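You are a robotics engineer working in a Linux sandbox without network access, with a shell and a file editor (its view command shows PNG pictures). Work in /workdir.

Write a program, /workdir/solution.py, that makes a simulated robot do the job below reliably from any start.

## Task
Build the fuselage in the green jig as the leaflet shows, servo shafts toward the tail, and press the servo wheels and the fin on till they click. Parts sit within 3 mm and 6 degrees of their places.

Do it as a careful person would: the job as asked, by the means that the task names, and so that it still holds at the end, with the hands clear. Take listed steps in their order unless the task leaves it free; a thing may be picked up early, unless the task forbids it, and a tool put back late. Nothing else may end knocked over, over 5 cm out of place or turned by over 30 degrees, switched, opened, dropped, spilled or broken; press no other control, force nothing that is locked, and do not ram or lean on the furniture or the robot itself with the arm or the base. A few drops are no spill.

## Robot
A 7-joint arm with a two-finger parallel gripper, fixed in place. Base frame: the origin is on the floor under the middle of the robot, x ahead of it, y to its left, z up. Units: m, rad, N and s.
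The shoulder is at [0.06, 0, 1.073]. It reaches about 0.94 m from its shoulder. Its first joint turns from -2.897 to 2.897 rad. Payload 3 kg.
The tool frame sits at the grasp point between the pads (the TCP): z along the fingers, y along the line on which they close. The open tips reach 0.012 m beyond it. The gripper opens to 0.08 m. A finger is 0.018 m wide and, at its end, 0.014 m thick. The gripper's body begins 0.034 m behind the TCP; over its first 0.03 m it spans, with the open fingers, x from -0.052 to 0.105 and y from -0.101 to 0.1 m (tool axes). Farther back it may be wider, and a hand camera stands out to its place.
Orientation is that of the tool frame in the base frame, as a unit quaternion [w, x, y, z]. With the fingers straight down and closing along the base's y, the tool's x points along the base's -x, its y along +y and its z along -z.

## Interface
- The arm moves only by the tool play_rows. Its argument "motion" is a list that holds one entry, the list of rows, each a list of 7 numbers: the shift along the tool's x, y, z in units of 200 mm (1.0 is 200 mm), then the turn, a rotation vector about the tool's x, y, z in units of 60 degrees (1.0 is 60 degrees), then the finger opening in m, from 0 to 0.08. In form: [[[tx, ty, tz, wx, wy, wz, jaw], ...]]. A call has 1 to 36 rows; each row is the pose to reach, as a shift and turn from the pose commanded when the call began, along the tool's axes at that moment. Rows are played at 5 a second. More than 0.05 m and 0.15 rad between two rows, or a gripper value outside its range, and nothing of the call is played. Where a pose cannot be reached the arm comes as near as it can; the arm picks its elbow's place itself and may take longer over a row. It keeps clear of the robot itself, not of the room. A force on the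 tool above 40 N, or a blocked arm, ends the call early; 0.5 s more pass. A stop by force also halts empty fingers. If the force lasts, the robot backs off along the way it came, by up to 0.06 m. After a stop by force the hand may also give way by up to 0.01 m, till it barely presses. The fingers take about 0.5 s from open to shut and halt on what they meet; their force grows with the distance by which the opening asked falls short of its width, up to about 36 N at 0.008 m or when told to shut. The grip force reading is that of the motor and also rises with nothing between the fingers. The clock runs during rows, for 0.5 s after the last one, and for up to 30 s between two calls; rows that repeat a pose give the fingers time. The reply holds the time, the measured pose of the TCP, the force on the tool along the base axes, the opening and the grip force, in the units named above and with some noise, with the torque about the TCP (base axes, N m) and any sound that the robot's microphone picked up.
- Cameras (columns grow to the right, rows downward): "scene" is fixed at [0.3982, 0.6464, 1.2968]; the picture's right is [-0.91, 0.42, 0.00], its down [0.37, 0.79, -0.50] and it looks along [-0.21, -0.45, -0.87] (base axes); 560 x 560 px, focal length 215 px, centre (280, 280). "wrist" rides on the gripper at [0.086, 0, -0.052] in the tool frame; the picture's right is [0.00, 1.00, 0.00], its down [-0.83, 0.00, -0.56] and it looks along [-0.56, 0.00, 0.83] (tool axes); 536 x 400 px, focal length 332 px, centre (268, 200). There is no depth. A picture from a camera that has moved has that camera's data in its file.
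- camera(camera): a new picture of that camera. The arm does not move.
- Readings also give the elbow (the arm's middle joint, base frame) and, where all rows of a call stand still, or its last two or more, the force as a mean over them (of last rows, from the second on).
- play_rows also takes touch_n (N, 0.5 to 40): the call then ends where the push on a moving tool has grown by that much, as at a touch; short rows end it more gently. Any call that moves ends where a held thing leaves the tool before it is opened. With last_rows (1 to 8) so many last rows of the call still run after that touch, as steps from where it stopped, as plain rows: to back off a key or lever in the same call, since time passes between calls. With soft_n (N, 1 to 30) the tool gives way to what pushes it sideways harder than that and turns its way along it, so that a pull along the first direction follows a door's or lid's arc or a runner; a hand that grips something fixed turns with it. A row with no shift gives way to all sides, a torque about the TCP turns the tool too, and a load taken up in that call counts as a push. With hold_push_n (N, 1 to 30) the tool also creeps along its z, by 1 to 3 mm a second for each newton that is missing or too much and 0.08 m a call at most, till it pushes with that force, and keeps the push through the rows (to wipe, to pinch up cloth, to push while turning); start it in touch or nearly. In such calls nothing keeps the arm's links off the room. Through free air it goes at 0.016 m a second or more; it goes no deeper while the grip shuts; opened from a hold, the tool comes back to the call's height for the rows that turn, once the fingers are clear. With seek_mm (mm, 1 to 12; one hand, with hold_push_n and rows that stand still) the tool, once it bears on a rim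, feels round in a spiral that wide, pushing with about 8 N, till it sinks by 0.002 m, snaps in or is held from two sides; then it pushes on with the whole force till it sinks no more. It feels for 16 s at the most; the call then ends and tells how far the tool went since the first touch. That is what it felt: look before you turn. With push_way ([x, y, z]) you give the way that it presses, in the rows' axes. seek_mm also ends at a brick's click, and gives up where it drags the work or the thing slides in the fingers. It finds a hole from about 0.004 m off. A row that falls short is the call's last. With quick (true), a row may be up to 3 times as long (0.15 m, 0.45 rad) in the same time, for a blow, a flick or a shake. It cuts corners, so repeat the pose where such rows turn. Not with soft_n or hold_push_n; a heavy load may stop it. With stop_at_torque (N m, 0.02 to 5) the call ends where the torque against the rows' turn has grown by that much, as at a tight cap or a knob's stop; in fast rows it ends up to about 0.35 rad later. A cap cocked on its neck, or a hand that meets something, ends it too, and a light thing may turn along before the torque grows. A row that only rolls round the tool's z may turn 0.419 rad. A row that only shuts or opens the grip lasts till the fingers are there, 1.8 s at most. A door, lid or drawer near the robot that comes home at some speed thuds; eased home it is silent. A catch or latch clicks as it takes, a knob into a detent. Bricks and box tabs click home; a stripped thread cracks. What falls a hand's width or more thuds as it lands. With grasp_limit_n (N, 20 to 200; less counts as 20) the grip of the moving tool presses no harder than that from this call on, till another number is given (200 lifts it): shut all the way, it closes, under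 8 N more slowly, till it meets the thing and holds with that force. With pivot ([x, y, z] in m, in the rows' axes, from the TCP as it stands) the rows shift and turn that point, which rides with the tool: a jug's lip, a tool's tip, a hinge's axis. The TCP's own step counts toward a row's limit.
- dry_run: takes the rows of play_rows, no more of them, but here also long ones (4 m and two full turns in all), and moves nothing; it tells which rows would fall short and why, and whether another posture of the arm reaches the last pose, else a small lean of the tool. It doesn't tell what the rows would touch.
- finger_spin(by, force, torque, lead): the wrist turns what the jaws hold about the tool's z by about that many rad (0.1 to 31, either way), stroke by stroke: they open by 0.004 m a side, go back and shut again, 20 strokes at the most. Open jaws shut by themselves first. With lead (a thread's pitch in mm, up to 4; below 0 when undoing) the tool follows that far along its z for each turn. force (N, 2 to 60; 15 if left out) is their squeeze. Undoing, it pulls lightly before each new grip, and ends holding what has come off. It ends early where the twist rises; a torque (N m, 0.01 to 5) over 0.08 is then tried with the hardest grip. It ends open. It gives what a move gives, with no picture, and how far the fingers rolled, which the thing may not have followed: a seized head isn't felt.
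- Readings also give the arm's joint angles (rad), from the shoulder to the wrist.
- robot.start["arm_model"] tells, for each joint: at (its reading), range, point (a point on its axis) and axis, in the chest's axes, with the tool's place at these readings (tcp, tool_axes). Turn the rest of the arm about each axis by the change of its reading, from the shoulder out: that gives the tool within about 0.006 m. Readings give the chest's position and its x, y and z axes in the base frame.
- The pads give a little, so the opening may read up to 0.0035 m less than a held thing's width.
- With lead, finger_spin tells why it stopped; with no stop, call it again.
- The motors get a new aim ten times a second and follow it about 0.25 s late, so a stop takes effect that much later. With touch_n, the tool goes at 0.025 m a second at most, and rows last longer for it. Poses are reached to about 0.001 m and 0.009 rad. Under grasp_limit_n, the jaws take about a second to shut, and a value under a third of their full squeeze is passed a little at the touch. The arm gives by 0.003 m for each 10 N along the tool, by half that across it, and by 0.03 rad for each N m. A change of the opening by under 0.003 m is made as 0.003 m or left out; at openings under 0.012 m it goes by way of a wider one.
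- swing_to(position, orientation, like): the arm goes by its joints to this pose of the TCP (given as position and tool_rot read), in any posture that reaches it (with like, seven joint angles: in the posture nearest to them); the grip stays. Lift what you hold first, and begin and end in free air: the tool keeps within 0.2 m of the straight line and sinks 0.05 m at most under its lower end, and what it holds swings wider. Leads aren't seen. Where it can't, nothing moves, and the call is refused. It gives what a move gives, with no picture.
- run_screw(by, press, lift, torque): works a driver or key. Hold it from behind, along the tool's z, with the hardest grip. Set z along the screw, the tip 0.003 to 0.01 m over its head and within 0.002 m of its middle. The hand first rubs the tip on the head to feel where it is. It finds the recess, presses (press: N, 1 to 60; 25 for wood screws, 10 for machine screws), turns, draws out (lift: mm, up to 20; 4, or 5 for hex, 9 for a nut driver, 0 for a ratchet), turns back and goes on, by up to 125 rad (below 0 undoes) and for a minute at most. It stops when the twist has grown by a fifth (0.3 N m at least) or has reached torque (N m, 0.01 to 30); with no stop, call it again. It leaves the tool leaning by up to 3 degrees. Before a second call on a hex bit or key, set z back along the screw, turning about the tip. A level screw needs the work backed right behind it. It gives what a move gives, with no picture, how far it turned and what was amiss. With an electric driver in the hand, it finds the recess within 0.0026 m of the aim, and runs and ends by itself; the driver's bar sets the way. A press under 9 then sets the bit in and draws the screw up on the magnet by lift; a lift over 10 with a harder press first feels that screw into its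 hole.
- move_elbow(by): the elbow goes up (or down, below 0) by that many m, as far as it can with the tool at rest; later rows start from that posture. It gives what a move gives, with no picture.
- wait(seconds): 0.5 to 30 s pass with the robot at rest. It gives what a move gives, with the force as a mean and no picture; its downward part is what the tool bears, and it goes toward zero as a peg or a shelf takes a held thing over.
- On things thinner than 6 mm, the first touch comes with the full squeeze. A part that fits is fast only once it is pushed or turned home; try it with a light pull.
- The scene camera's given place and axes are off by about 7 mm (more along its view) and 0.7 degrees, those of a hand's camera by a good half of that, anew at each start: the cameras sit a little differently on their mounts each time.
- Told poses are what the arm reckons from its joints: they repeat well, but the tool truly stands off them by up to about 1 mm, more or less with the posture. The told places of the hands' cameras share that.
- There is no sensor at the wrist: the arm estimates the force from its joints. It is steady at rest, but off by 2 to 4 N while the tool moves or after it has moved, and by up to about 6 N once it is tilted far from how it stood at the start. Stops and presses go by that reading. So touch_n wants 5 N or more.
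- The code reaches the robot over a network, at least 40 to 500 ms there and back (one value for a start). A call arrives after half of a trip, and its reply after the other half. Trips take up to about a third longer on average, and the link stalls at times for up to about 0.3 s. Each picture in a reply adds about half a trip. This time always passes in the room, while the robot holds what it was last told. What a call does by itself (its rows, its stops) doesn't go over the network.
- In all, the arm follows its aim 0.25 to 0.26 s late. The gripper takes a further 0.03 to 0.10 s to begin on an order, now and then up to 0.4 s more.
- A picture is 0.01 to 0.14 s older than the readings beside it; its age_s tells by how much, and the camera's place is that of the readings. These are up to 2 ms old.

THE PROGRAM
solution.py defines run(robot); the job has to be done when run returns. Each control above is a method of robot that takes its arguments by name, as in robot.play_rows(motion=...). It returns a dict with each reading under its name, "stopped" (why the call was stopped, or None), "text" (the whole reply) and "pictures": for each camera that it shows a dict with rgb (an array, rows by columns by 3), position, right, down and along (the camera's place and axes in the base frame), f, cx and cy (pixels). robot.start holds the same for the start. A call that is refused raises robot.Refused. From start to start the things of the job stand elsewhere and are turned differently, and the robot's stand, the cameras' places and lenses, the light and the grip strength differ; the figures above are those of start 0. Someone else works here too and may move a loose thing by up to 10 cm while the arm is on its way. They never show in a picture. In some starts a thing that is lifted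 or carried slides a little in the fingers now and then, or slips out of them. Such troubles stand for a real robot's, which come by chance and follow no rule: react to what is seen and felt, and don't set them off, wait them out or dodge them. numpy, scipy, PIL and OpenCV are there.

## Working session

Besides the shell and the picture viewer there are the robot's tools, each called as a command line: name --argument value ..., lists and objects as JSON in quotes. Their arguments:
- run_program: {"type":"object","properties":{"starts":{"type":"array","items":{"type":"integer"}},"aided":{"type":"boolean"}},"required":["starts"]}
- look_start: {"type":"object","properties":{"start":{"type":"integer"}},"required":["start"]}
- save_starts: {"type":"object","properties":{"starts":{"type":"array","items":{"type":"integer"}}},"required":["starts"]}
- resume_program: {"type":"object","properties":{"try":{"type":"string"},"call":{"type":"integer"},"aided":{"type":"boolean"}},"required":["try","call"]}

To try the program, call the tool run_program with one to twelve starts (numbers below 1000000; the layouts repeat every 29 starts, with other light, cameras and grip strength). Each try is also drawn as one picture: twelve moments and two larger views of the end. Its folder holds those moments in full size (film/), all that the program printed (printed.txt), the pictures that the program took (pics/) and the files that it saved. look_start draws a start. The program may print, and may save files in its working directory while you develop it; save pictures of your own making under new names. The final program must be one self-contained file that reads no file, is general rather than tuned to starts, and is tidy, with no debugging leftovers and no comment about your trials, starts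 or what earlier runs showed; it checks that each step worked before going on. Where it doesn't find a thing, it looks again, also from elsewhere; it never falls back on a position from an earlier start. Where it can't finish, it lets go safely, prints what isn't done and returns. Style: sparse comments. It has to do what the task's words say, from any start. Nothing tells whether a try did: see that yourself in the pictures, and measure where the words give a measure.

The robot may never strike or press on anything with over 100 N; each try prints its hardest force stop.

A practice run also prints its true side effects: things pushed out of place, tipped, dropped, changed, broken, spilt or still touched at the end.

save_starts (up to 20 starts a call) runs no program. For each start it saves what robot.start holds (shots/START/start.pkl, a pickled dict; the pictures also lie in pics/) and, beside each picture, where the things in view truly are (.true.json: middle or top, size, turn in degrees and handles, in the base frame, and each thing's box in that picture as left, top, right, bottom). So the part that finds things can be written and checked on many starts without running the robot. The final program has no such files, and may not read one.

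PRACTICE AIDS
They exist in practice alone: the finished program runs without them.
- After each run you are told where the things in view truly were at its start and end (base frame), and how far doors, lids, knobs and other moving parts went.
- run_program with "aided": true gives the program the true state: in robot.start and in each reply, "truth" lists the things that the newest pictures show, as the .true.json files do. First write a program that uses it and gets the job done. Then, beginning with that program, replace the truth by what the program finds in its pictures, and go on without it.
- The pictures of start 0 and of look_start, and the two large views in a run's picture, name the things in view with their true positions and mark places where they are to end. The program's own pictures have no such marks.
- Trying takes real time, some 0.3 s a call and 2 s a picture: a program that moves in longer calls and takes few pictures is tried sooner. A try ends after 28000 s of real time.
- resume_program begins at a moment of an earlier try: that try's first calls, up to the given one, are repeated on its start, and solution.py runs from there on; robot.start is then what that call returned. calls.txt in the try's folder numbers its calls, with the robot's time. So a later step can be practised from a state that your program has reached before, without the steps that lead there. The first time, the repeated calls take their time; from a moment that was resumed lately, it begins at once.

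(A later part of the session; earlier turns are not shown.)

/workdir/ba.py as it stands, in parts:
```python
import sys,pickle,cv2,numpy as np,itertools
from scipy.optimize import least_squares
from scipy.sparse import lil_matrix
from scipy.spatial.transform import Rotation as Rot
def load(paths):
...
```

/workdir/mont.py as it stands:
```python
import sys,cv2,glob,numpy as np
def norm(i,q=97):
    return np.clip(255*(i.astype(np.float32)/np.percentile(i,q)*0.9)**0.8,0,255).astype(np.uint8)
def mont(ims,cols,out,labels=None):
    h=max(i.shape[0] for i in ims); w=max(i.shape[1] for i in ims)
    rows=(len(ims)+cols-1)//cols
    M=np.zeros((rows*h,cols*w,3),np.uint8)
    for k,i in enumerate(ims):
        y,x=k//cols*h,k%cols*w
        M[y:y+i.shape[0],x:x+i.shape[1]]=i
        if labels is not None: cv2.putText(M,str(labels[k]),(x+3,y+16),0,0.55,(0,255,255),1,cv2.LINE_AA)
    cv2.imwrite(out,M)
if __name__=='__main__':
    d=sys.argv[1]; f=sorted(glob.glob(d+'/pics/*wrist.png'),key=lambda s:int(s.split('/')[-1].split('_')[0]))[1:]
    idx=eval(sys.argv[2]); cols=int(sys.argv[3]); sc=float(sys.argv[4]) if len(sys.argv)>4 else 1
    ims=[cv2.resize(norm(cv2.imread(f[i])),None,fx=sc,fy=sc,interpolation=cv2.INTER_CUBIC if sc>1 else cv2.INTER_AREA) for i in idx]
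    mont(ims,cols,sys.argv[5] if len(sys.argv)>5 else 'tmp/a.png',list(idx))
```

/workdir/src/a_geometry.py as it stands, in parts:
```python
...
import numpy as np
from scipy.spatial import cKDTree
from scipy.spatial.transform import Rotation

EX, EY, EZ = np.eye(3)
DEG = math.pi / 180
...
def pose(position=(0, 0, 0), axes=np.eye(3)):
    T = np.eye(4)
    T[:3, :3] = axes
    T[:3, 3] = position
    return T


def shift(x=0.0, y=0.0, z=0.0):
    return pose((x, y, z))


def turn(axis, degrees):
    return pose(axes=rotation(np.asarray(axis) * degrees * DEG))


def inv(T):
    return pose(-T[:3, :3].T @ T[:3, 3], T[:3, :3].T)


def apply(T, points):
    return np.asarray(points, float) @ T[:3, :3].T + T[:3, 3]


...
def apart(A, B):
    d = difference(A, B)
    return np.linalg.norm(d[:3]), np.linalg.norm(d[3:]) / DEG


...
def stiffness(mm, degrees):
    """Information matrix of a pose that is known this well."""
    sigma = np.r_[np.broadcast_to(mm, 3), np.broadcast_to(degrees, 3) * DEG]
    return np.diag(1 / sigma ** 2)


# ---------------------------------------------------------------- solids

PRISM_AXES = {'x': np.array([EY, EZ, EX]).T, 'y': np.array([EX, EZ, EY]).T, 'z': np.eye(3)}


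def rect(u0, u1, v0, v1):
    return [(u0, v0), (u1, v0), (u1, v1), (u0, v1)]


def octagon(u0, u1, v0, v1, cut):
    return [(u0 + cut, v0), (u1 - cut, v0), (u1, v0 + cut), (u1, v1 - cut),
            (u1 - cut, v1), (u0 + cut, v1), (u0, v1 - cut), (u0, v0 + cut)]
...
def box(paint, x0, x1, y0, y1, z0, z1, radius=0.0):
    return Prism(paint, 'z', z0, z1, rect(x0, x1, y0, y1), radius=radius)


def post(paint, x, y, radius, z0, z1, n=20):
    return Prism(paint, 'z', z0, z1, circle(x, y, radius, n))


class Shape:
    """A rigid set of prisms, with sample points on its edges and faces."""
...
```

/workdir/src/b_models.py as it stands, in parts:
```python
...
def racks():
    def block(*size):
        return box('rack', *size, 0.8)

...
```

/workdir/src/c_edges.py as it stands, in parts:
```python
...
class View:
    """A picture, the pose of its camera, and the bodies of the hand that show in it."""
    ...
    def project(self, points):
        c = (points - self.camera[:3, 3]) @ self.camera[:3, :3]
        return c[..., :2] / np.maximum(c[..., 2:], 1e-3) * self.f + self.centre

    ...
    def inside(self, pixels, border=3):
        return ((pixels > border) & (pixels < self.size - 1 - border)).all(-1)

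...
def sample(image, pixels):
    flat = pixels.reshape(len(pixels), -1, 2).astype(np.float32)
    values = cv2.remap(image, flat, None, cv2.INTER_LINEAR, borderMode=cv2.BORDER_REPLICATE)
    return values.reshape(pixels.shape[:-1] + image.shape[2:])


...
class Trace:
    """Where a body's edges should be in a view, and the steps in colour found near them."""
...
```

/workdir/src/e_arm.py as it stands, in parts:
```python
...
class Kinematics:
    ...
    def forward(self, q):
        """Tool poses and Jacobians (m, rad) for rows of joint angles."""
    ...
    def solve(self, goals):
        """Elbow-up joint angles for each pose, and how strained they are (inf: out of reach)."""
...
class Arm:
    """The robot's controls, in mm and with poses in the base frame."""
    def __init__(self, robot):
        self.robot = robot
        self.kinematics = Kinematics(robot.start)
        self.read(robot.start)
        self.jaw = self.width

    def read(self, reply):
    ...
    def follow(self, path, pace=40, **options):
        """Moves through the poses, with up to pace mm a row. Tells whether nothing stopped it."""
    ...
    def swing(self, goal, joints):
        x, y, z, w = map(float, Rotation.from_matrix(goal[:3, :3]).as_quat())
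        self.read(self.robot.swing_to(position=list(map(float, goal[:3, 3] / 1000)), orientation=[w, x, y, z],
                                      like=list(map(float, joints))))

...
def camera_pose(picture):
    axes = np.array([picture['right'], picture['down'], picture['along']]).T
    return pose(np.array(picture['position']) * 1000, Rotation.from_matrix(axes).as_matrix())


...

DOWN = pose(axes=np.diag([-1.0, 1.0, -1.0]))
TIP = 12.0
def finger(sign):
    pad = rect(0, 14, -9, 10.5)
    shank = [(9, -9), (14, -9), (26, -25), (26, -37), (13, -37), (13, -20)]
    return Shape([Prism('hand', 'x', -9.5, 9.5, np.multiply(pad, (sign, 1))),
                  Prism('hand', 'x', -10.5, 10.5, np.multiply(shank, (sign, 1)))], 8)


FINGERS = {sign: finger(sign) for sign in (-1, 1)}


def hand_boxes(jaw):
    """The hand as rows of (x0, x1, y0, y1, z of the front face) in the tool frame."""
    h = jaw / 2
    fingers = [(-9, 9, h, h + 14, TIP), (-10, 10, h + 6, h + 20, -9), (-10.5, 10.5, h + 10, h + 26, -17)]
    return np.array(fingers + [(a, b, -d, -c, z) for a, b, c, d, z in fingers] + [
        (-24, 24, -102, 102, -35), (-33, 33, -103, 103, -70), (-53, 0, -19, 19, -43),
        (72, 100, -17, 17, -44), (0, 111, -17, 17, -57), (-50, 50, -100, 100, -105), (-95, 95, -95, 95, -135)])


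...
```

View /workdir/tmp/a.png

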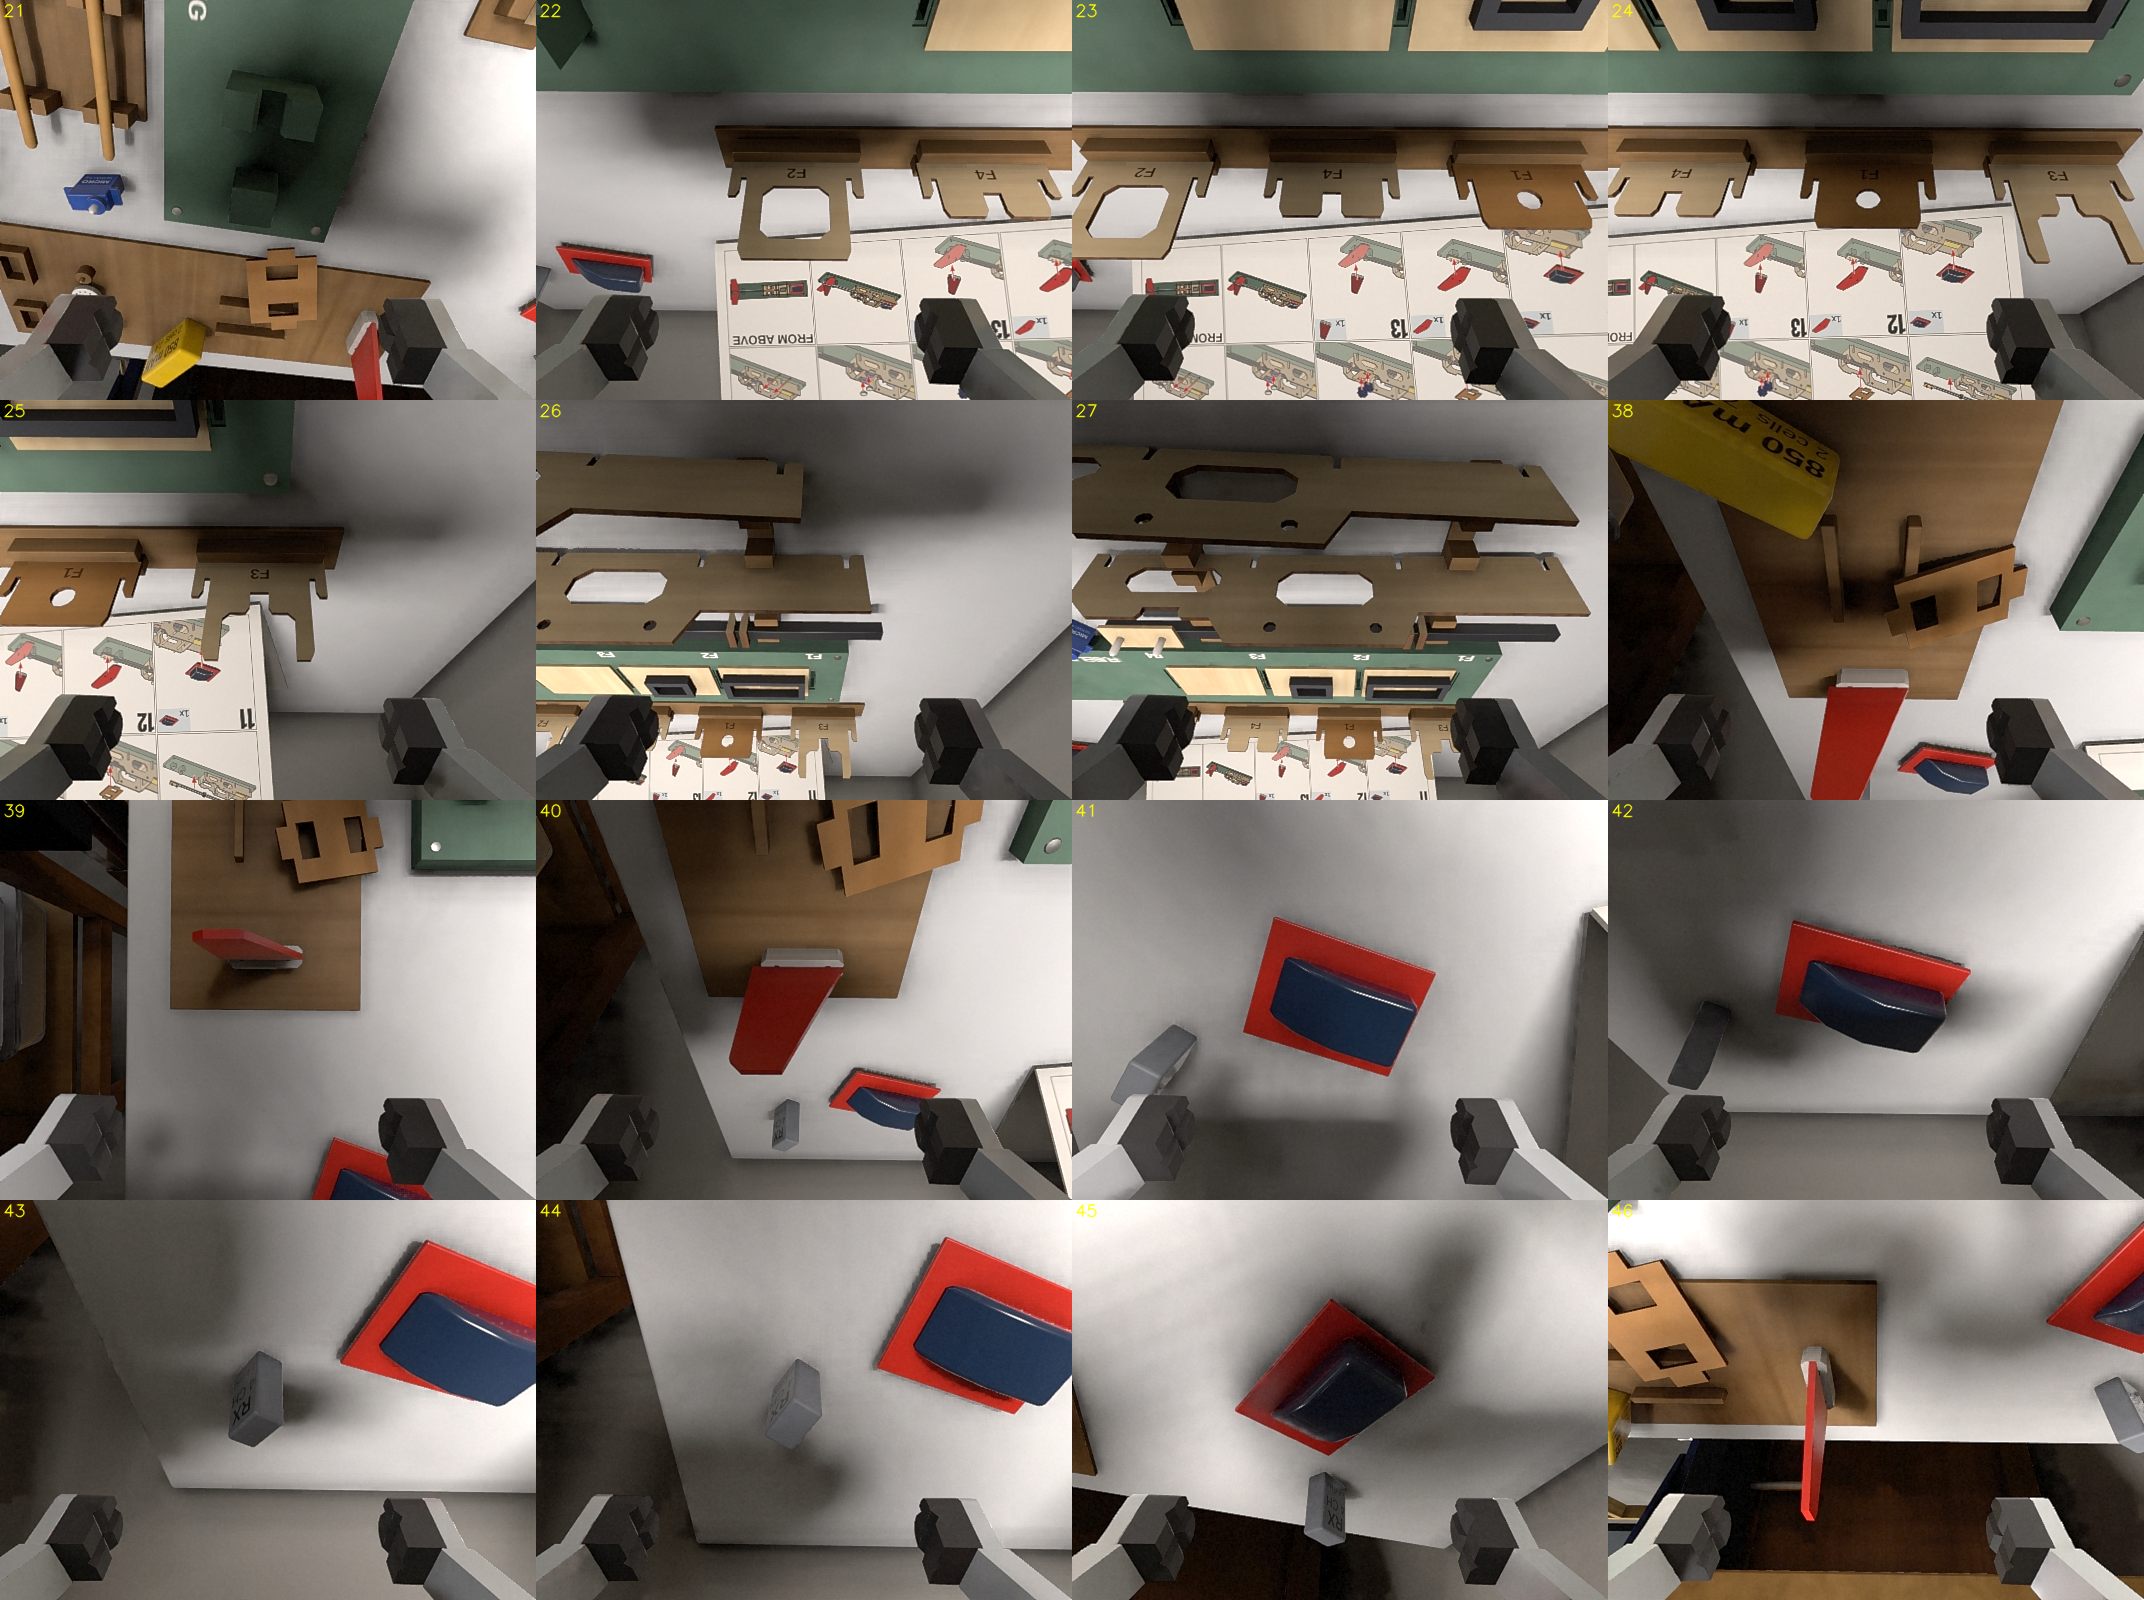

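```bash
cd /workdir; df -h . | tail -1; ls runs/006_start23/pics | head -8; cat > src/d_jig.py <<'E'


# ---------------------------------------------------------------- finding the jig

TABLE_HEIGHT = 740.0


def spot_jig(views):
    """The jig's rough pose in the base frame and how well its colours match, from 0 to 1."""
    cell, half = 6, 170
    axis = np.arange(-half, half + 1) * cell
    ground = np.dstack([*np.meshgrid(axis, axis), np.full((len(axis),) * 2, TABLE_HEIGHT + 14)])
    tones, seen = np.zeros(ground.shape[:2] + (2,), np.float32), np.zeros(ground.shape[:2], np.float32)
    for view in views:
        pixels = view.project(ground)
        r, g, b = sample(view.smooth, pixels).transpose(2, 0, 1)
        tone = np.dstack([(g - r) / (g + r + 25) / 0.13, (r - b) / (r + b + 25) / 0.18])
        tones += np.clip(tone, 0, 1) * view.inside(pixels)[..., None]
        seen += view.inside(pixels)
    tones /= np.maximum(seen, 1)[..., None]
    x, y = np.meshgrid(axis[half - 80:half + 81] + 235, axis[half - 80:half + 81])

    def within(x0, x1, y0, y1):
        return ((x > x0) & (x < x1) & (y > y0) & (y < y1)).astype(np.float32)

    plate, floor, board = within(-30, 500, -52, 52), within(4, 266, -28, 28), within(535, 665, -185, 150)
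    green = plate - floor - 0.6 * (within(-60, 530, -80, 80) - plate + floor)
    warm = 0.6 * floor - 0.3 * (plate - floor) + 0.2 * (board - within(400, 530, 55, 200))
    best = (-1, None)
    for yaw in np.arange(0, 360, 2.5):
        spin = cv2.getRotationMatrix2D((80, 80), -yaw, 1)
        match = sum(cv2.filter2D(np.ascontiguousarray(tones[..., k]), -1, cv2.warpAffine(mask, spin, mask.shape))
                    for k, mask in enumerate((green, warm)))
        if match.max() > best[0]:
            best = match.max(), pose(ground.reshape(-1, 3)[match.argmax()]) @ turn(EZ, yaw) @ shift(-235, 0, -14)
    return best[1], best[0] / (green.clip(0).sum() + warm.clip(0).sum())
E
cat > dev.py <<'E'
import sys,os,glob,pickle,json,time
sys.path.insert(0,'/workdir')
for f in sorted(glob.glob('/workdir/src/*.py')): exec(compile(open(f).read(),f,'exec'))
from mont import mont,norm
def things(i):
    t=json.load(open(f'/workdir/shots/{i}/pics/000_scene.true.json'))['things']
    tw=json.load(open(f'/workdir/shots/{i}/pics/000_wrist.true.json'))['things']
    for x in tw:
        if not any(y['name']==x['name'] and y['centre']==x['centre'] for y in t): t.append(x)
    return t
def true_jig(t):
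    F=[x for x in t if x['name'] in('forked former','firewall','low former','window former')]
    X={'forked former':-15,'firewall':97,'low former':209,'window former':321}
    R=turn(EZ,F[0]['yaw']-90)
    o=np.mean([np.array(x['centre'])*1000-apply(R,(X[x['name']],105,0)) for x in F],0); o[2]=740
    return pose(o)@R
def draw(view,bodies,s=3,crop=None,others=(),col=(0,255,0)):
    im=cv2.resize(norm(view.rgb[...,::-1]),None,fx=s,fy=s,interpolation=cv2.INTER_CUBIC); allp=[]
    for k,(sh,T) in enumerate(bodies):
        t=Trace(view,sh,T,[b for j,b in enumerate(bodies) if j!=k]+list(others),most=5000)
        for p,a,r in zip(t.pixels,t.along,t.rim):
            q=(p+.5)*s-.5; allp.append(q)
            cv2.line(im,tuple(((q-a*1.2)*16).astype(int)),tuple(((q+a*1.2)*16).astype(int)),col if r else (0,255,255),1,cv2.LINE_AA,4)
    if crop:
        c=(np.min(allp,0)+np.max(allp,0))/2 if allp else np.zeros(2); w,h=(crop,crop) if np.isscalar(crop) else crop
        x=int(np.clip(c[0]-w/2,0,max(im.shape[1]-w,0))); y=int(np.clip(c[1]-h/2,0,max(im.shape[0]-h,0))); im=im[y:y+h,x:x+w]
    return im
def ypr(T): return '(%.1f %.1f %.1f | %.1f %.1f %.1f)'%(*T[:3,3],*Rotation.from_matrix(T[:3,:3]).as_euler('ZYX',degrees=True))
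E
cat > tmp/t1.py <<'E'
exec(open('/workdir/dev.py').read())
for i in range(29):
    s=pickle.load(open(f'shots/{i}/start.pkl','rb')); Jt=true_jig(things(i)); t0=time.time()
    V=[View(p,camera_pose(p)) for p in s['pictures'].values()]
    J,sc=spot_jig(V[:1]); J2,sc2=spot_jig(V)
    print(i,list(s['pictures']),'%.2f'%sc,ypr(inv(Jt)@J),'%.2f'%sc2,ypr(inv(Jt)@J2),'%.1f'%(time.time()-t0))
E
python3 tmp/t1.py
```

```text
/dev/vda        252G  1.6G   80G   2% /
000_scene.json
000_scene.png
000_wrist.json
000_wrist.png
003_wrist.json
003_wrist.png
007_wrist.json
007_wrist.png
0 ['scene', 'wrist'] 0.68 (-5.3 6.0 0.0 | -0.0 0.0 0.0) 0.60 (-1.0 1.8 0.0 | -0.0 0.0 0.0) 3.0
1 ['scene', 'wrist'] 0.58 (-20.0 13.6 0.0 | -0.0 0.0 0.0) 0.55 (-11.5 5.1 0.0 | -0.0 0.0 0.0) 2.9
2 ['scene', 'wrist'] 0.65 (15.1 -27.8 0.0 | -0.0 0.0 0.0) 0.49 (6.8 -29.5 0.0 | 2.5 0.0 0.0) 2.9
3 ['scene', 'wrist'] 0.65 (3.6 -3.5 0.0 | -0.0 0.0 0.0) 0.61 (3.6 -3.5 0.0 | -0.0 0.0 0.0) 2.9
4 ['scene', 'wrist'] 0.69 (-12.3 -3.5 0.0 | -0.0 0.0 0.0) 0.61 (-8.1 0.7 0.0 | -0.0 0.0 0.0) 3.0
5 ['scene', 'wrist'] 0.62 (13.5 -27.9 0.0 | -0.0 0.0 0.0) 0.53 (9.2 -15.2 0.0 | -0.0 0.0 0.0) 3.0
6 ['scene', 'wrist'] 0.53 (41.7 -16.3 0.0 | -0.0 0.0 0.0) 0.46 (33.3 -7.8 0.0 | -0.0 0.0 0.0) 3.0
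7 ['scene', 'wrist'] 0.57 (-11.2 23.9 0.0 | -2.5 0.0 0.0) 0.50 (-3.0 5.1 0.0 | -0.0 0.0 0.0) 3.1
8 ['scene', 'wrist'] 0.71 (-0.5 11.1 0.0 | -0.0 0.0 0.0) 0.71 (-0.5 11.1 0.0 | -0.0 0.0 0.0) 3.0
9 ['scene', 'wrist'] 0.59 (-3.0 -7.0 0.0 | -0.0 0.0 0.0) 0.62 (-3.0 -7.0 0.0 | -0.0 0.0 0.0) 2.9
10 ['scene', 'wrist'] 0.55 (-13.0 7.0 0.0 | -0.0 0.0 0.0) 0.56 (-7.0 1.0 0.0 | -0.0 0.0 0.0) 3.1
11 ['scene', 'wrist'] 0.68 (-18.5 -6.9 0.0 | -0.0 0.0 0.0) 0.67 (-10.1 -6.9 0.0 | -0.0 0.0 0.0) 3.0
12 ['scene', 'wrist'] 0.68 (2.5 0.7 0.0 | -0.0 0.0 0.0) 0.62 (2.5 0.7 0.0 | -0.0 0.0 0.0) 3.1
13 ['scene', 'wrist'] 0.60 (-13.0 -9.0 0.0 | -0.0 0.0 0.0) 0.62 (-7.0 -3.0 0.0 | -0.0 0.0 0.0) 3.1
14 ['scene', 'wrist'] 0.57 (5.9 22.8 0.0 | -0.0 0.0 0.0) 0.50 (5.9 5.8 0.0 | -0.0 0.0 0.0) 3.1
15 ['scene', 'wrist'] 0.59 (-3.0 5.1 0.0 | -0.0 0.0 0.0) 0.59 (-3.0 5.1 0.0 | -0.0 0.0 0.0) 3.0
16 ['scene', 'wrist'] 0.69 (12.2 -10.1 0.0 | -0.0 0.0 0.0) 0.67 (12.2 -10.1 0.0 | -0.0 0.0 0.0) 3.0
17 ['scene', 'wrist'] 0.66 (-1.9 -4.4 0.0 | -0.0 0.0 0.0) 0.69 (-1.9 -4.4 0.0 | -0.0 0.0 0.0) 3.1
18 ['scene', 'wrist'] 0.55 (13.0 -7.0 0.0 | -0.0 0.0 0.0) 0.55 (7.0 -1.0 0.0 | -0.0 0.0 0.0) 3.1
19 ['scene', 'wrist'] 0.55 (-2.5 9.2 0.0 | -0.0 0.0 0.0) 0.56 (-2.5 9.2 0.0 | -0.0 0.0 0.0) 3.2
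20 ['scene', 'wrist'] 0.64 (-10.1 0.9 0.0 | -0.0 0.0 0.0) 0.65 (-10.1 0.9 0.0 | -0.0 0.0 0.0) 3.2
21 ['scene', 'wrist'] 0.58 (-13.0 -7.0 0.0 | -0.0 0.0 0.0) 0.58 (-13.0 -7.0 0.0 | -0.0 0.0 0.0) 3.1
22 ['scene', 'wrist'] 0.49 (-7.0 19.6 0.0 | -2.5 0.0 0.0) 0.48 (-7.0 19.6 0.0 | -2.5 0.0 0.0) 3.2
23 ['scene', 'wrist'] 0.68 (7.0 -7.0 0.0 | -0.0 0.0 0.0) 0.64 (7.0 -1.0 0.0 | -0.0 0.0 0.0) 3.3
24 ['scene', 'wrist'] 0.71 (5.9 5.8 0.0 | -0.0 0.0 0.0) 0.66 (10.1 1.6 0.0 | -0.0 0.0 0.0) 3.2
25 ['scene', 'wrist'] 0.62 (-5.8 -2.7 0.0 | -0.0 0.0 0.0) 0.63 (-5.8 -2.7 0.0 | -0.0 0.0 0.0) 3.2
26 ['scene', 'wrist'] 0.60 (-6.9 -6.9 0.0 | -0.0 0.0 0.0) 0.61 (-2.6 -2.7 0.0 | -0.0 0.0 0.0) 3.2
27 ['scene', 'wrist'] 0.61 (8.9 0.7 0.0 | -0.0 0.0 0.0) 0.60 (0.4 0.7 0.0 | -0.0 0.0 0.0) 3.2
28 ['scene', 'wrist'] 0.65 (-0.2 0.9 0.0 | -0.0 0.0 0.0) 0.65 (4.1 -3.4 0.0 | -0.0 0.0 0.0) 3.3
```

```bash
cd /workdir; python3 - <<'E'
import re
s=open('src/a_geometry.py').read()
s=s.replace('''    return np.diag(1 / sigma ** 2)
''','''    return np.diag(1 / sigma ** 2)


def adjoint(T):
    """Turns a step along the axes of T into the same step in the frame that T is given in."""
    R = T[:3, :3]
    return np.block([[R, np.cross(T[:3, 3], R.T).T], [np.zeros((3, 3)), R]])


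def place_all(poses, points):
    """The points under each of many poses."""
    poses = np.asarray(poses)
    return points @ poses[:, :3, :3].transpose(0, 2, 1) + poses[:, None, :3, 3]
''')
s=s.replace("from scipy.spatial import cKDTree\n","from scipy.optimize import least_squares\n")
open('src/a_geometry.py','w').write(s)
s=open('src/e_arm.py').read()
i=s.index('def hand_boxes')
s=s[:i]+'''PALM = Shape([box('hand', -24, 24, -102, 102, -70, -35), box('hand', -33, 33, -103, 103, -105, -70),
              box('hand', -53, -24, -19, 19, -75, -43), box('hand', 72, 100, -17, 17, -85, -44),
              box('hand', 24, 111, -17, 17, -100, -57), post('hand', 0, 0, 55, -140, -105, 10),
              post('hand', 0, 0, 95, -260, -140, 12)], 9)
FINGER_SKIN = Shape([box('hand', -9, 9, 0, 14, -9, TIP), box('hand', -10, 10, 6, 20, -17, -9),
                     box('hand', -10.5, 10.5, 10, 26, -35, -17)], 3).cloud


def finger_points(jaw):
    one = FINGER_SKIN + (0, jaw / 2, 0)
    return np.vstack([one, one * (1, -1, 1)])


class Room:
    """Heights of all that stands on the table, for keeping the hand clear of it."""
    corner, cells = np.array([-600, -900]), (1600, 1600)

    def __init__(self, clouds):
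        points = np.vstack(clouds)
        heights = np.zeros(self.cells, np.float32)
        np.maximum.at(heights, self.index(points), points[:, 2].astype(np.float32))
        self.widened = {0: heights}

    def index(self, points):
        cell = np.clip((points[..., :2] - self.corner + 0.5).astype(int), 0, self.cells[0] - 1)
        return cell[..., 0], cell[..., 1]

    def height(self, points, margin):
        if margin not in self.widened:
            self.widened[margin] = cv2.dilate(self.widened[0], np.ones((2 * margin + 1,) * 2, np.uint8))
        return self.widened[margin][self.index(points)]

    def gap(self, poses, points, margin):
        """Per pose: how far the points stay above all that is within the margin of them."""
        placed = place_all(poses, points)
        return (placed[..., 2] - self.height(placed, margin)).min(1)
'''
s=s.replace("FINGERS = {sign: finger(sign) for sign in (-1, 1)}\n\n\n","FINGERS = {sign: finger(sign) for sign in (-1, 1)}\n")
s=s.replace("DOWN = pose(axes=np.diag([-1.0, 1.0, -1.0]))","DOWN = pose(axes=np.diag([1.0, -1.0, -1.0]))")
open('src/e_arm.py','w').write(s)
exec(open('dev.py').read())
print(len(PALM.cloud),len(FINGER_SKIN))
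E
cat > tmp/sv.py <<'E'
exec(open('/workdir/dev.py').read())
FIXED=Shape(jig()+racks())
def camera_toward(target, distance, azimuth, tilt):
    axes = turn(EZ, azimuth) @ turn(EY, tilt) @ pose(axes=np.array([-EY, -EX, -EZ]).T)
    return pose(target) @ axes @ shift(z=-distance)
SURVEY=[(235,0,430,0,10),(0,-110,340,-35,25),(-40,110,380,20,15),(200,150,380,-20,25),(230,-120,330,50,8),(450,-100,330,-55,35),(600,-110,330,10,5),
        (600,120,360,-25,30),(430,190,380,10,20),(520,0,330,60,35),(150,0,330,0,45)]
def run(robot):
    arm=Arm(robot); log={'start':{k:v for k,v in robot.start.items()},'views':[],'moves':[]}
    pics=robot.start['pictures']
    mount=inv(arm.pose)@camera_pose(pics['wrist'])
    J,sc=spot_jig([View(p,camera_pose(p)) for p in pics.values()])
    up=arm.pose.copy(); up[2,3]=max(up[2,3],740+330); arm.follow([up])
    base=apply(inv(J),arm.kinematics.point[0])
    wall=np.array([(x,y,min(270,(y-190)*1.8)) for x in range(-100,480,8) for y in range(190,420,8)],float)
    room=Room([wall,FIXED.cloud+(0,0,70)])
    hand=np.vstack([PALM.cloud,finger_points(80)[::6]])
    for k,(x,y,d,az,tilt) in enumerate(SURVEY):
        a0=math.atan2(base[1]-y,base[0]-x)/DEG
        opts=[(da,dt,dd) for da in range(-60,61,15) for dt in (-15,0,10,20,30) for dd in (0,40)]
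        P=np.array([camera_toward((x,y,0),d+dd,a0+az+da,tilt+dt)@inv(mount) for da,dt,dd in opts])
        q,strain=arm.kinematics.solve(J@P)
        cost=strain+np.array([abs(da)/60+abs(dt)/25+dd/100 for da,dt,dd in opts])+np.where(room.gap(P,hand,12)>25,0,np.inf)
        for i in np.argsort(cost)[:20]:
            path=inv(J)@arm.kinematics.forward(np.linspace(arm.joints,q[i],25))[0]
            if room.gap(path,hand,12).min()>12: break
        else: print('no path')
        t0=time.time(); c0=robot.wait(seconds=0.5)['clock'] if k==0 else c1
        try: arm.swing(J@P[i],q[i])
        except robot.Refused as e: print('refused',e); continue
        e1=apart(arm.pose,J@P[i]); txt=arm.text
        r=robot.camera(camera='wrist'); c1=r['clock']; p=r['pictures']['wrist']; e2=apart(camera_pose(p)@inv(mount),J@P[i]); arm.read(r)
        print(k,opts[i],'strain %.2f'%strain[i],'err %.2f %.2f | %.2f %.2f'%(*e1,*e2),'dq',(arm.joints-q[i]).round(2),'t %.1f'%(c1-c0),'real %.1f'%(time.time()-t0))
        if k==0:
            J,sc=spot_jig([View(p,camera_pose(p))]); print(sc,txt)
        log['views'].append((arm.pose,p,r.get('truth')))
    log['J']=J; log['mount']=mount
    pickle.dump(log,open('log.pkl','wb'))
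E
cp tmp/sv.py solution.py
```

```text
2413 529
```

run_program --starts '[0,1,2]' --aided true

```text
start 0: the program crashed; ended at 7 s after 4 calls; force stops 0; side effects: none; picture: runs/008_start0/film.png
truly, at the start (base frame, m): forked former middle [0.221, 0.783, 0.781], turned 45.0 degrees; firewall middle [0.3, 0.704, 0.772], turned 45.0 degrees; low former middle [0.379, 0.625, 0.768], turned 45.0 degrees; window former middle [0.459, 0.545, 0.781], turned 45.0 degrees; nose hatch middle [0.719, 0.49, 0.754], turned 98.0 degrees; wing dowel middle [0.362, 0.323, 0.759], turned 45.0 degrees; wing dowel middle [0.391, 0.351, 0.759], turned 45.0 degrees; fuselage side middle [0.1, 0.475, 0.779], turned -45.0 degrees; fuselage side middle [0.132, 0.507, 0.779], turned -45.0 degrees; tail boom middle [0.15, 0.644, 0.77], turned -52.0 degrees; tailplane middle [0.317, 0.277, 0.754], turned 45.0 degrees; micro servo middle [0.595, 0.43, 0.756], turned -158.0 degrees; micro servo middle [0.467, 0.083, 0.756], turned -54.0 degrees; small battery middle [0.393, 0.163, 0.751], turned 133.0 degrees; receiver middle [0.506, 0.473, 0.761], turned -62.0 degrees; servo plate middle [0.575, 0.316, 0.753], turned 58.0 degrees
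truly, at the end (base frame, m): forked former middle [0.221, 0.783, 0.781], turned 45.0 degrees; firewall middle [0.3, 0.704, 0.772], turned 45.0 degrees; low former middle [0.379, 0.625, 0.768], turned 45.0 degrees; window former middle [0.459, 0.545, 0.781], turned 45.0 degrees; nose hatch middle [0.719, 0.49, 0.754], turned 98.0 degrees; wing dowel middle [0.362, 0.323, 0.759], turned 45.0 degrees; wing dowel middle [0.391, 0.351, 0.759], turned 45.0 degrees; fuselage side middle [0.1, 0.475, 0.779], turned -45.0 degrees; fuselage side middle [0.132, 0.507, 0.779], turned -45.0 degrees; tail boom middle [0.15, 0.644, 0.77], turned -52.0 degrees; tailplane middle [0.317, 0.277, 0.754], turned 45.0 degrees; micro servo middle [0.595, 0.43, 0.756], turned -158.0 degrees; receiver middle [0.506, 0.473, 0.761], turned -62.0 degrees; servo plate middle [0.575, 0.316, 0.753], turned 58.0 degrees; servo wheel middle [0.51, 0.232, 0.748], turned -75.0 degrees; tail fin middle [0.666, 0.352, 0.785], turned -45.0 degrees
Traceback (most recent call last):
  File "solution.py", line 32, in run
    r=robot.camera(camera='wrist'); c1=r['clock']; p=r['pictures']['wrist']; e2=apart(camera_pose(p)@inv(mount),J@P[i]); arm.read(r)
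                                       ~^^^^^^^^^
KeyError: 'clock'

start 1: the program crashed; ended at 2 s after 1 calls; force stops 0; side effects: none; picture: runs/008_start1/film.png
truly, at the start (base frame, m): forked former middle [0.292, 0.641, 0.781], turned 45.0 degrees; firewall middle [0.371, 0.562, 0.772], turned 45.0 degrees; low former middle [0.45, 0.483, 0.768], turned 45.0 degrees; window former middle [0.53, 0.404, 0.781], turned 45.0 degrees; nose hatch middle [0.77, 0.432, 0.754], turned -78.0 degrees; wing dowel middle [0.433, 0.181, 0.759], turned 45.0 degrees; wing dowel middle [0.461, 0.21, 0.759], turned 45.0 degrees; fuselage side middle [0.171, 0.334, 0.779], turned -45.0 degrees; fuselage side middle [0.203, 0.366, 0.779], turned -45.0 degrees; tail boom middle [0.229, 0.503, 0.771], turned 112.0 degrees; tailplane middle [0.387, 0.136, 0.754], turned 45.0 degrees; micro servo middle [0.479, 0.06, 0.759], turned -62.0 degrees; micro servo middle [0.509, 0.144, 0.756], turned -127.0 degrees; small battery middle [0.601, 0.155, 0.76], turned 27.0 degrees; receiver middle [0.681, 0.093, 0.765], turned -129.0 degrees; servo plate middle [0.413, 0.111, 0.757], turned -123.0 degrees
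truly, at the end (base frame, m): forked former middle [0.292, 0.641, 0.781], turned 45.0 degrees; firewall middle [0.371, 0.562, 0.772], turned 45.0 degrees; low former middle [0.45, 0.483, 0.768], turned 45.0 degrees; window former middle [0.53, 0.404, 0.781], turned 45.0 degrees; nose hatch middle [0.77, 0.432, 0.754], turned -78.0 degrees; wing dowel middle [0.433, 0.181, 0.759], turned 45.0 degrees; wing dowel middle [0.461, 0.21, 0.759], turned 45.0 degrees; fuselage side middle [0.171, 0.334, 0.779], turned -45.0 degrees; fuselage side middle [0.203, 0.366, 0.779], turned -45.0 degrees; tail boom middle [0.229, 0.503, 0.771], turned 112.0 degrees; tailplane middle [0.387, 0.136, 0.754], turned 45.0 degrees; micro servo middle [0.479, 0.06, 0.759], turned -62.0 degrees; micro servo middle [0.509, 0.144, 0.756], turned -127.0 degrees; small battery middle [0.601, 0.155, 0.76], turned 27.0 degrees; receiver middle [0.681, 0.093, 0.765], turned -129.0 degrees; servo plate middle [0.413, 0.111, 0.757], turned -123.0 degrees
Traceback (most recent call last):
  File "solution.py", line 13, in run
    up=arm.pose.copy(); up[2,3]=max(up[2,3],740+330); arm.follow([up])
                                                      ~~~~~~~~~~^^^^^^
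  File "/workdir/src/e_arm.py", line 104, in follow
    self.play(rows + rows[-1:] * (not options), **options)
    ~~~~~~~~~^^^^^^^^^^^^^^^^^^^^^^^^^^^^^^^^^^^^^^^^^^^^^
  File "/workdir/src/e_arm.py", line 83, in play
    self.read(self.robot.play_rows(motion=[self.rows(poses)], **options))
              ~~~~~~~~~~~~~~~~~~~~^^^^^^^^^^^^^^^^^^^^^^^^^^^^^^^^^^^^^^
Refused: 0.0801 is not a number from 0 to 0.08

start 2: the program crashed; ended at 6 s after 4 calls; force stops 0; side effects: none; picture: runs/008_start2/film.png
truly, at the start (base frame, m): forked former middle [0.362, 0.641, 0.781], turned 45.0 degrees; firewall middle [0.442, 0.562, 0.772], turned 45.0 degrees; low former middle [0.521, 0.483, 0.768], turned 45.0 degrees; window former middle [0.6, 0.404, 0.781], turned 45.0 degrees; nose hatch middle [0.724, 0.32, 0.754], turned 129.0 degrees; wing dowel middle [0.504, 0.182, 0.759], turned 45.0 degrees; wing dowel middle [0.532, 0.21, 0.759], turned 45.0 degrees; fuselage side middle [0.243, 0.332, 0.779], turned -45.0 degrees; fuselage side middle [0.294, 0.376, 0.777], turned -42.0 degrees; tail boom middle [0.558, 0.529, 0.754], turned -39.0 degrees; tailplane middle [0.458, 0.136, 0.754], turned 45.0 degrees; micro servo middle [0.428, 0.264, 0.756], turned 65.0 degrees; micro servo middle [0.712, 0.24, 0.756], turned 137.0 degrees; small battery middle [0.711, 0.11, 0.76], turned -52.0 degrees; receiver middle [0.833, 0.404, 0.761], turned -90.0 degrees; servo plate middle [0.501, 0.088, 0.757], turned -23.0 degrees
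truly, at the end (base frame, m): forked former middle [0.362, 0.641, 0.781], turned 45.0 degrees; firewall middle [0.442, 0.562, 0.772], turned 45.0 degrees; low former middle [0.521, 0.483, 0.768], turned 45.0 degrees; window former middle [0.6, 0.404, 0.781], turned 45.0 degrees; nose hatch middle [0.724, 0.32, 0.754], turned 129.0 degrees; wing dowel middle [0.504, 0.182, 0.759], turned 45.0 degrees; wing dowel middle [0.532, 0.21, 0.759], turned 45.0 degrees; fuselage side middle [0.243, 0.332, 0.779], turned -45.0 degrees; fuselage side middle [0.294, 0.376, 0.777], turned -42.0 degrees; tail boom middle [0.558, 0.529, 0.754], turned -39.0 degrees; tailplane middle [0.458, 0.136, 0.754], turned 45.0 degrees; micro servo middle [0.428, 0.264, 0.756], turned 65.0 degrees; micro servo middle [0.712, 0.24, 0.756], turned 137.0 degrees; small battery middle [0.711, 0.11, 0.76], turned -52.0 degrees; receiver middle [0.833, 0.404, 0.761], turned -90.0 degrees; servo plate middle [0.501, 0.088, 0.757], turned -23.0 degrees
Traceback (most recent call last):
  File "solution.py", line 32, in run
    r=robot.camera(camera='wrist'); c1=r['clock']; p=r['pictures']['wrist']; e2=apart(camera_pose(p)@inv(mount),J@P[i]); arm.read(r)
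                                       ~^^^^^^^^^
KeyError: 'clock'
```

```bash
cd /workdir; ls -la --time-style=full-iso runs/*_start[012]/log.pkl
```

```text
ls: cannot access 'runs/*_start[012]/log.pkl': No such file or directory
```

```bash
cd /workdir; sed -i 's/        self.jaw = self.width$/        self.jaw = min(self.width, 80.0)/' src/e_arm.py
python3 - <<'E'
s=open('tmp/sv.py').read()
s=s.replace("r=robot.camera(camera='wrist'); c1=r['clock']; p=r['pictures']['wrist']; e2=apart(camera_pose(p)@inv(mount),J@P[i]); arm.read(r)",
"r=robot.camera(camera='wrist'); p=r['pictures']['wrist']; e2=apart(camera_pose(p)@inv(mount),J@P[i]); c1=float(txt.split('clock:')[1].split()[0])")
open('tmp/sv.py','w').write(s)
E
cp tmp/sv.py solution.py
```

```text
(no output)
```

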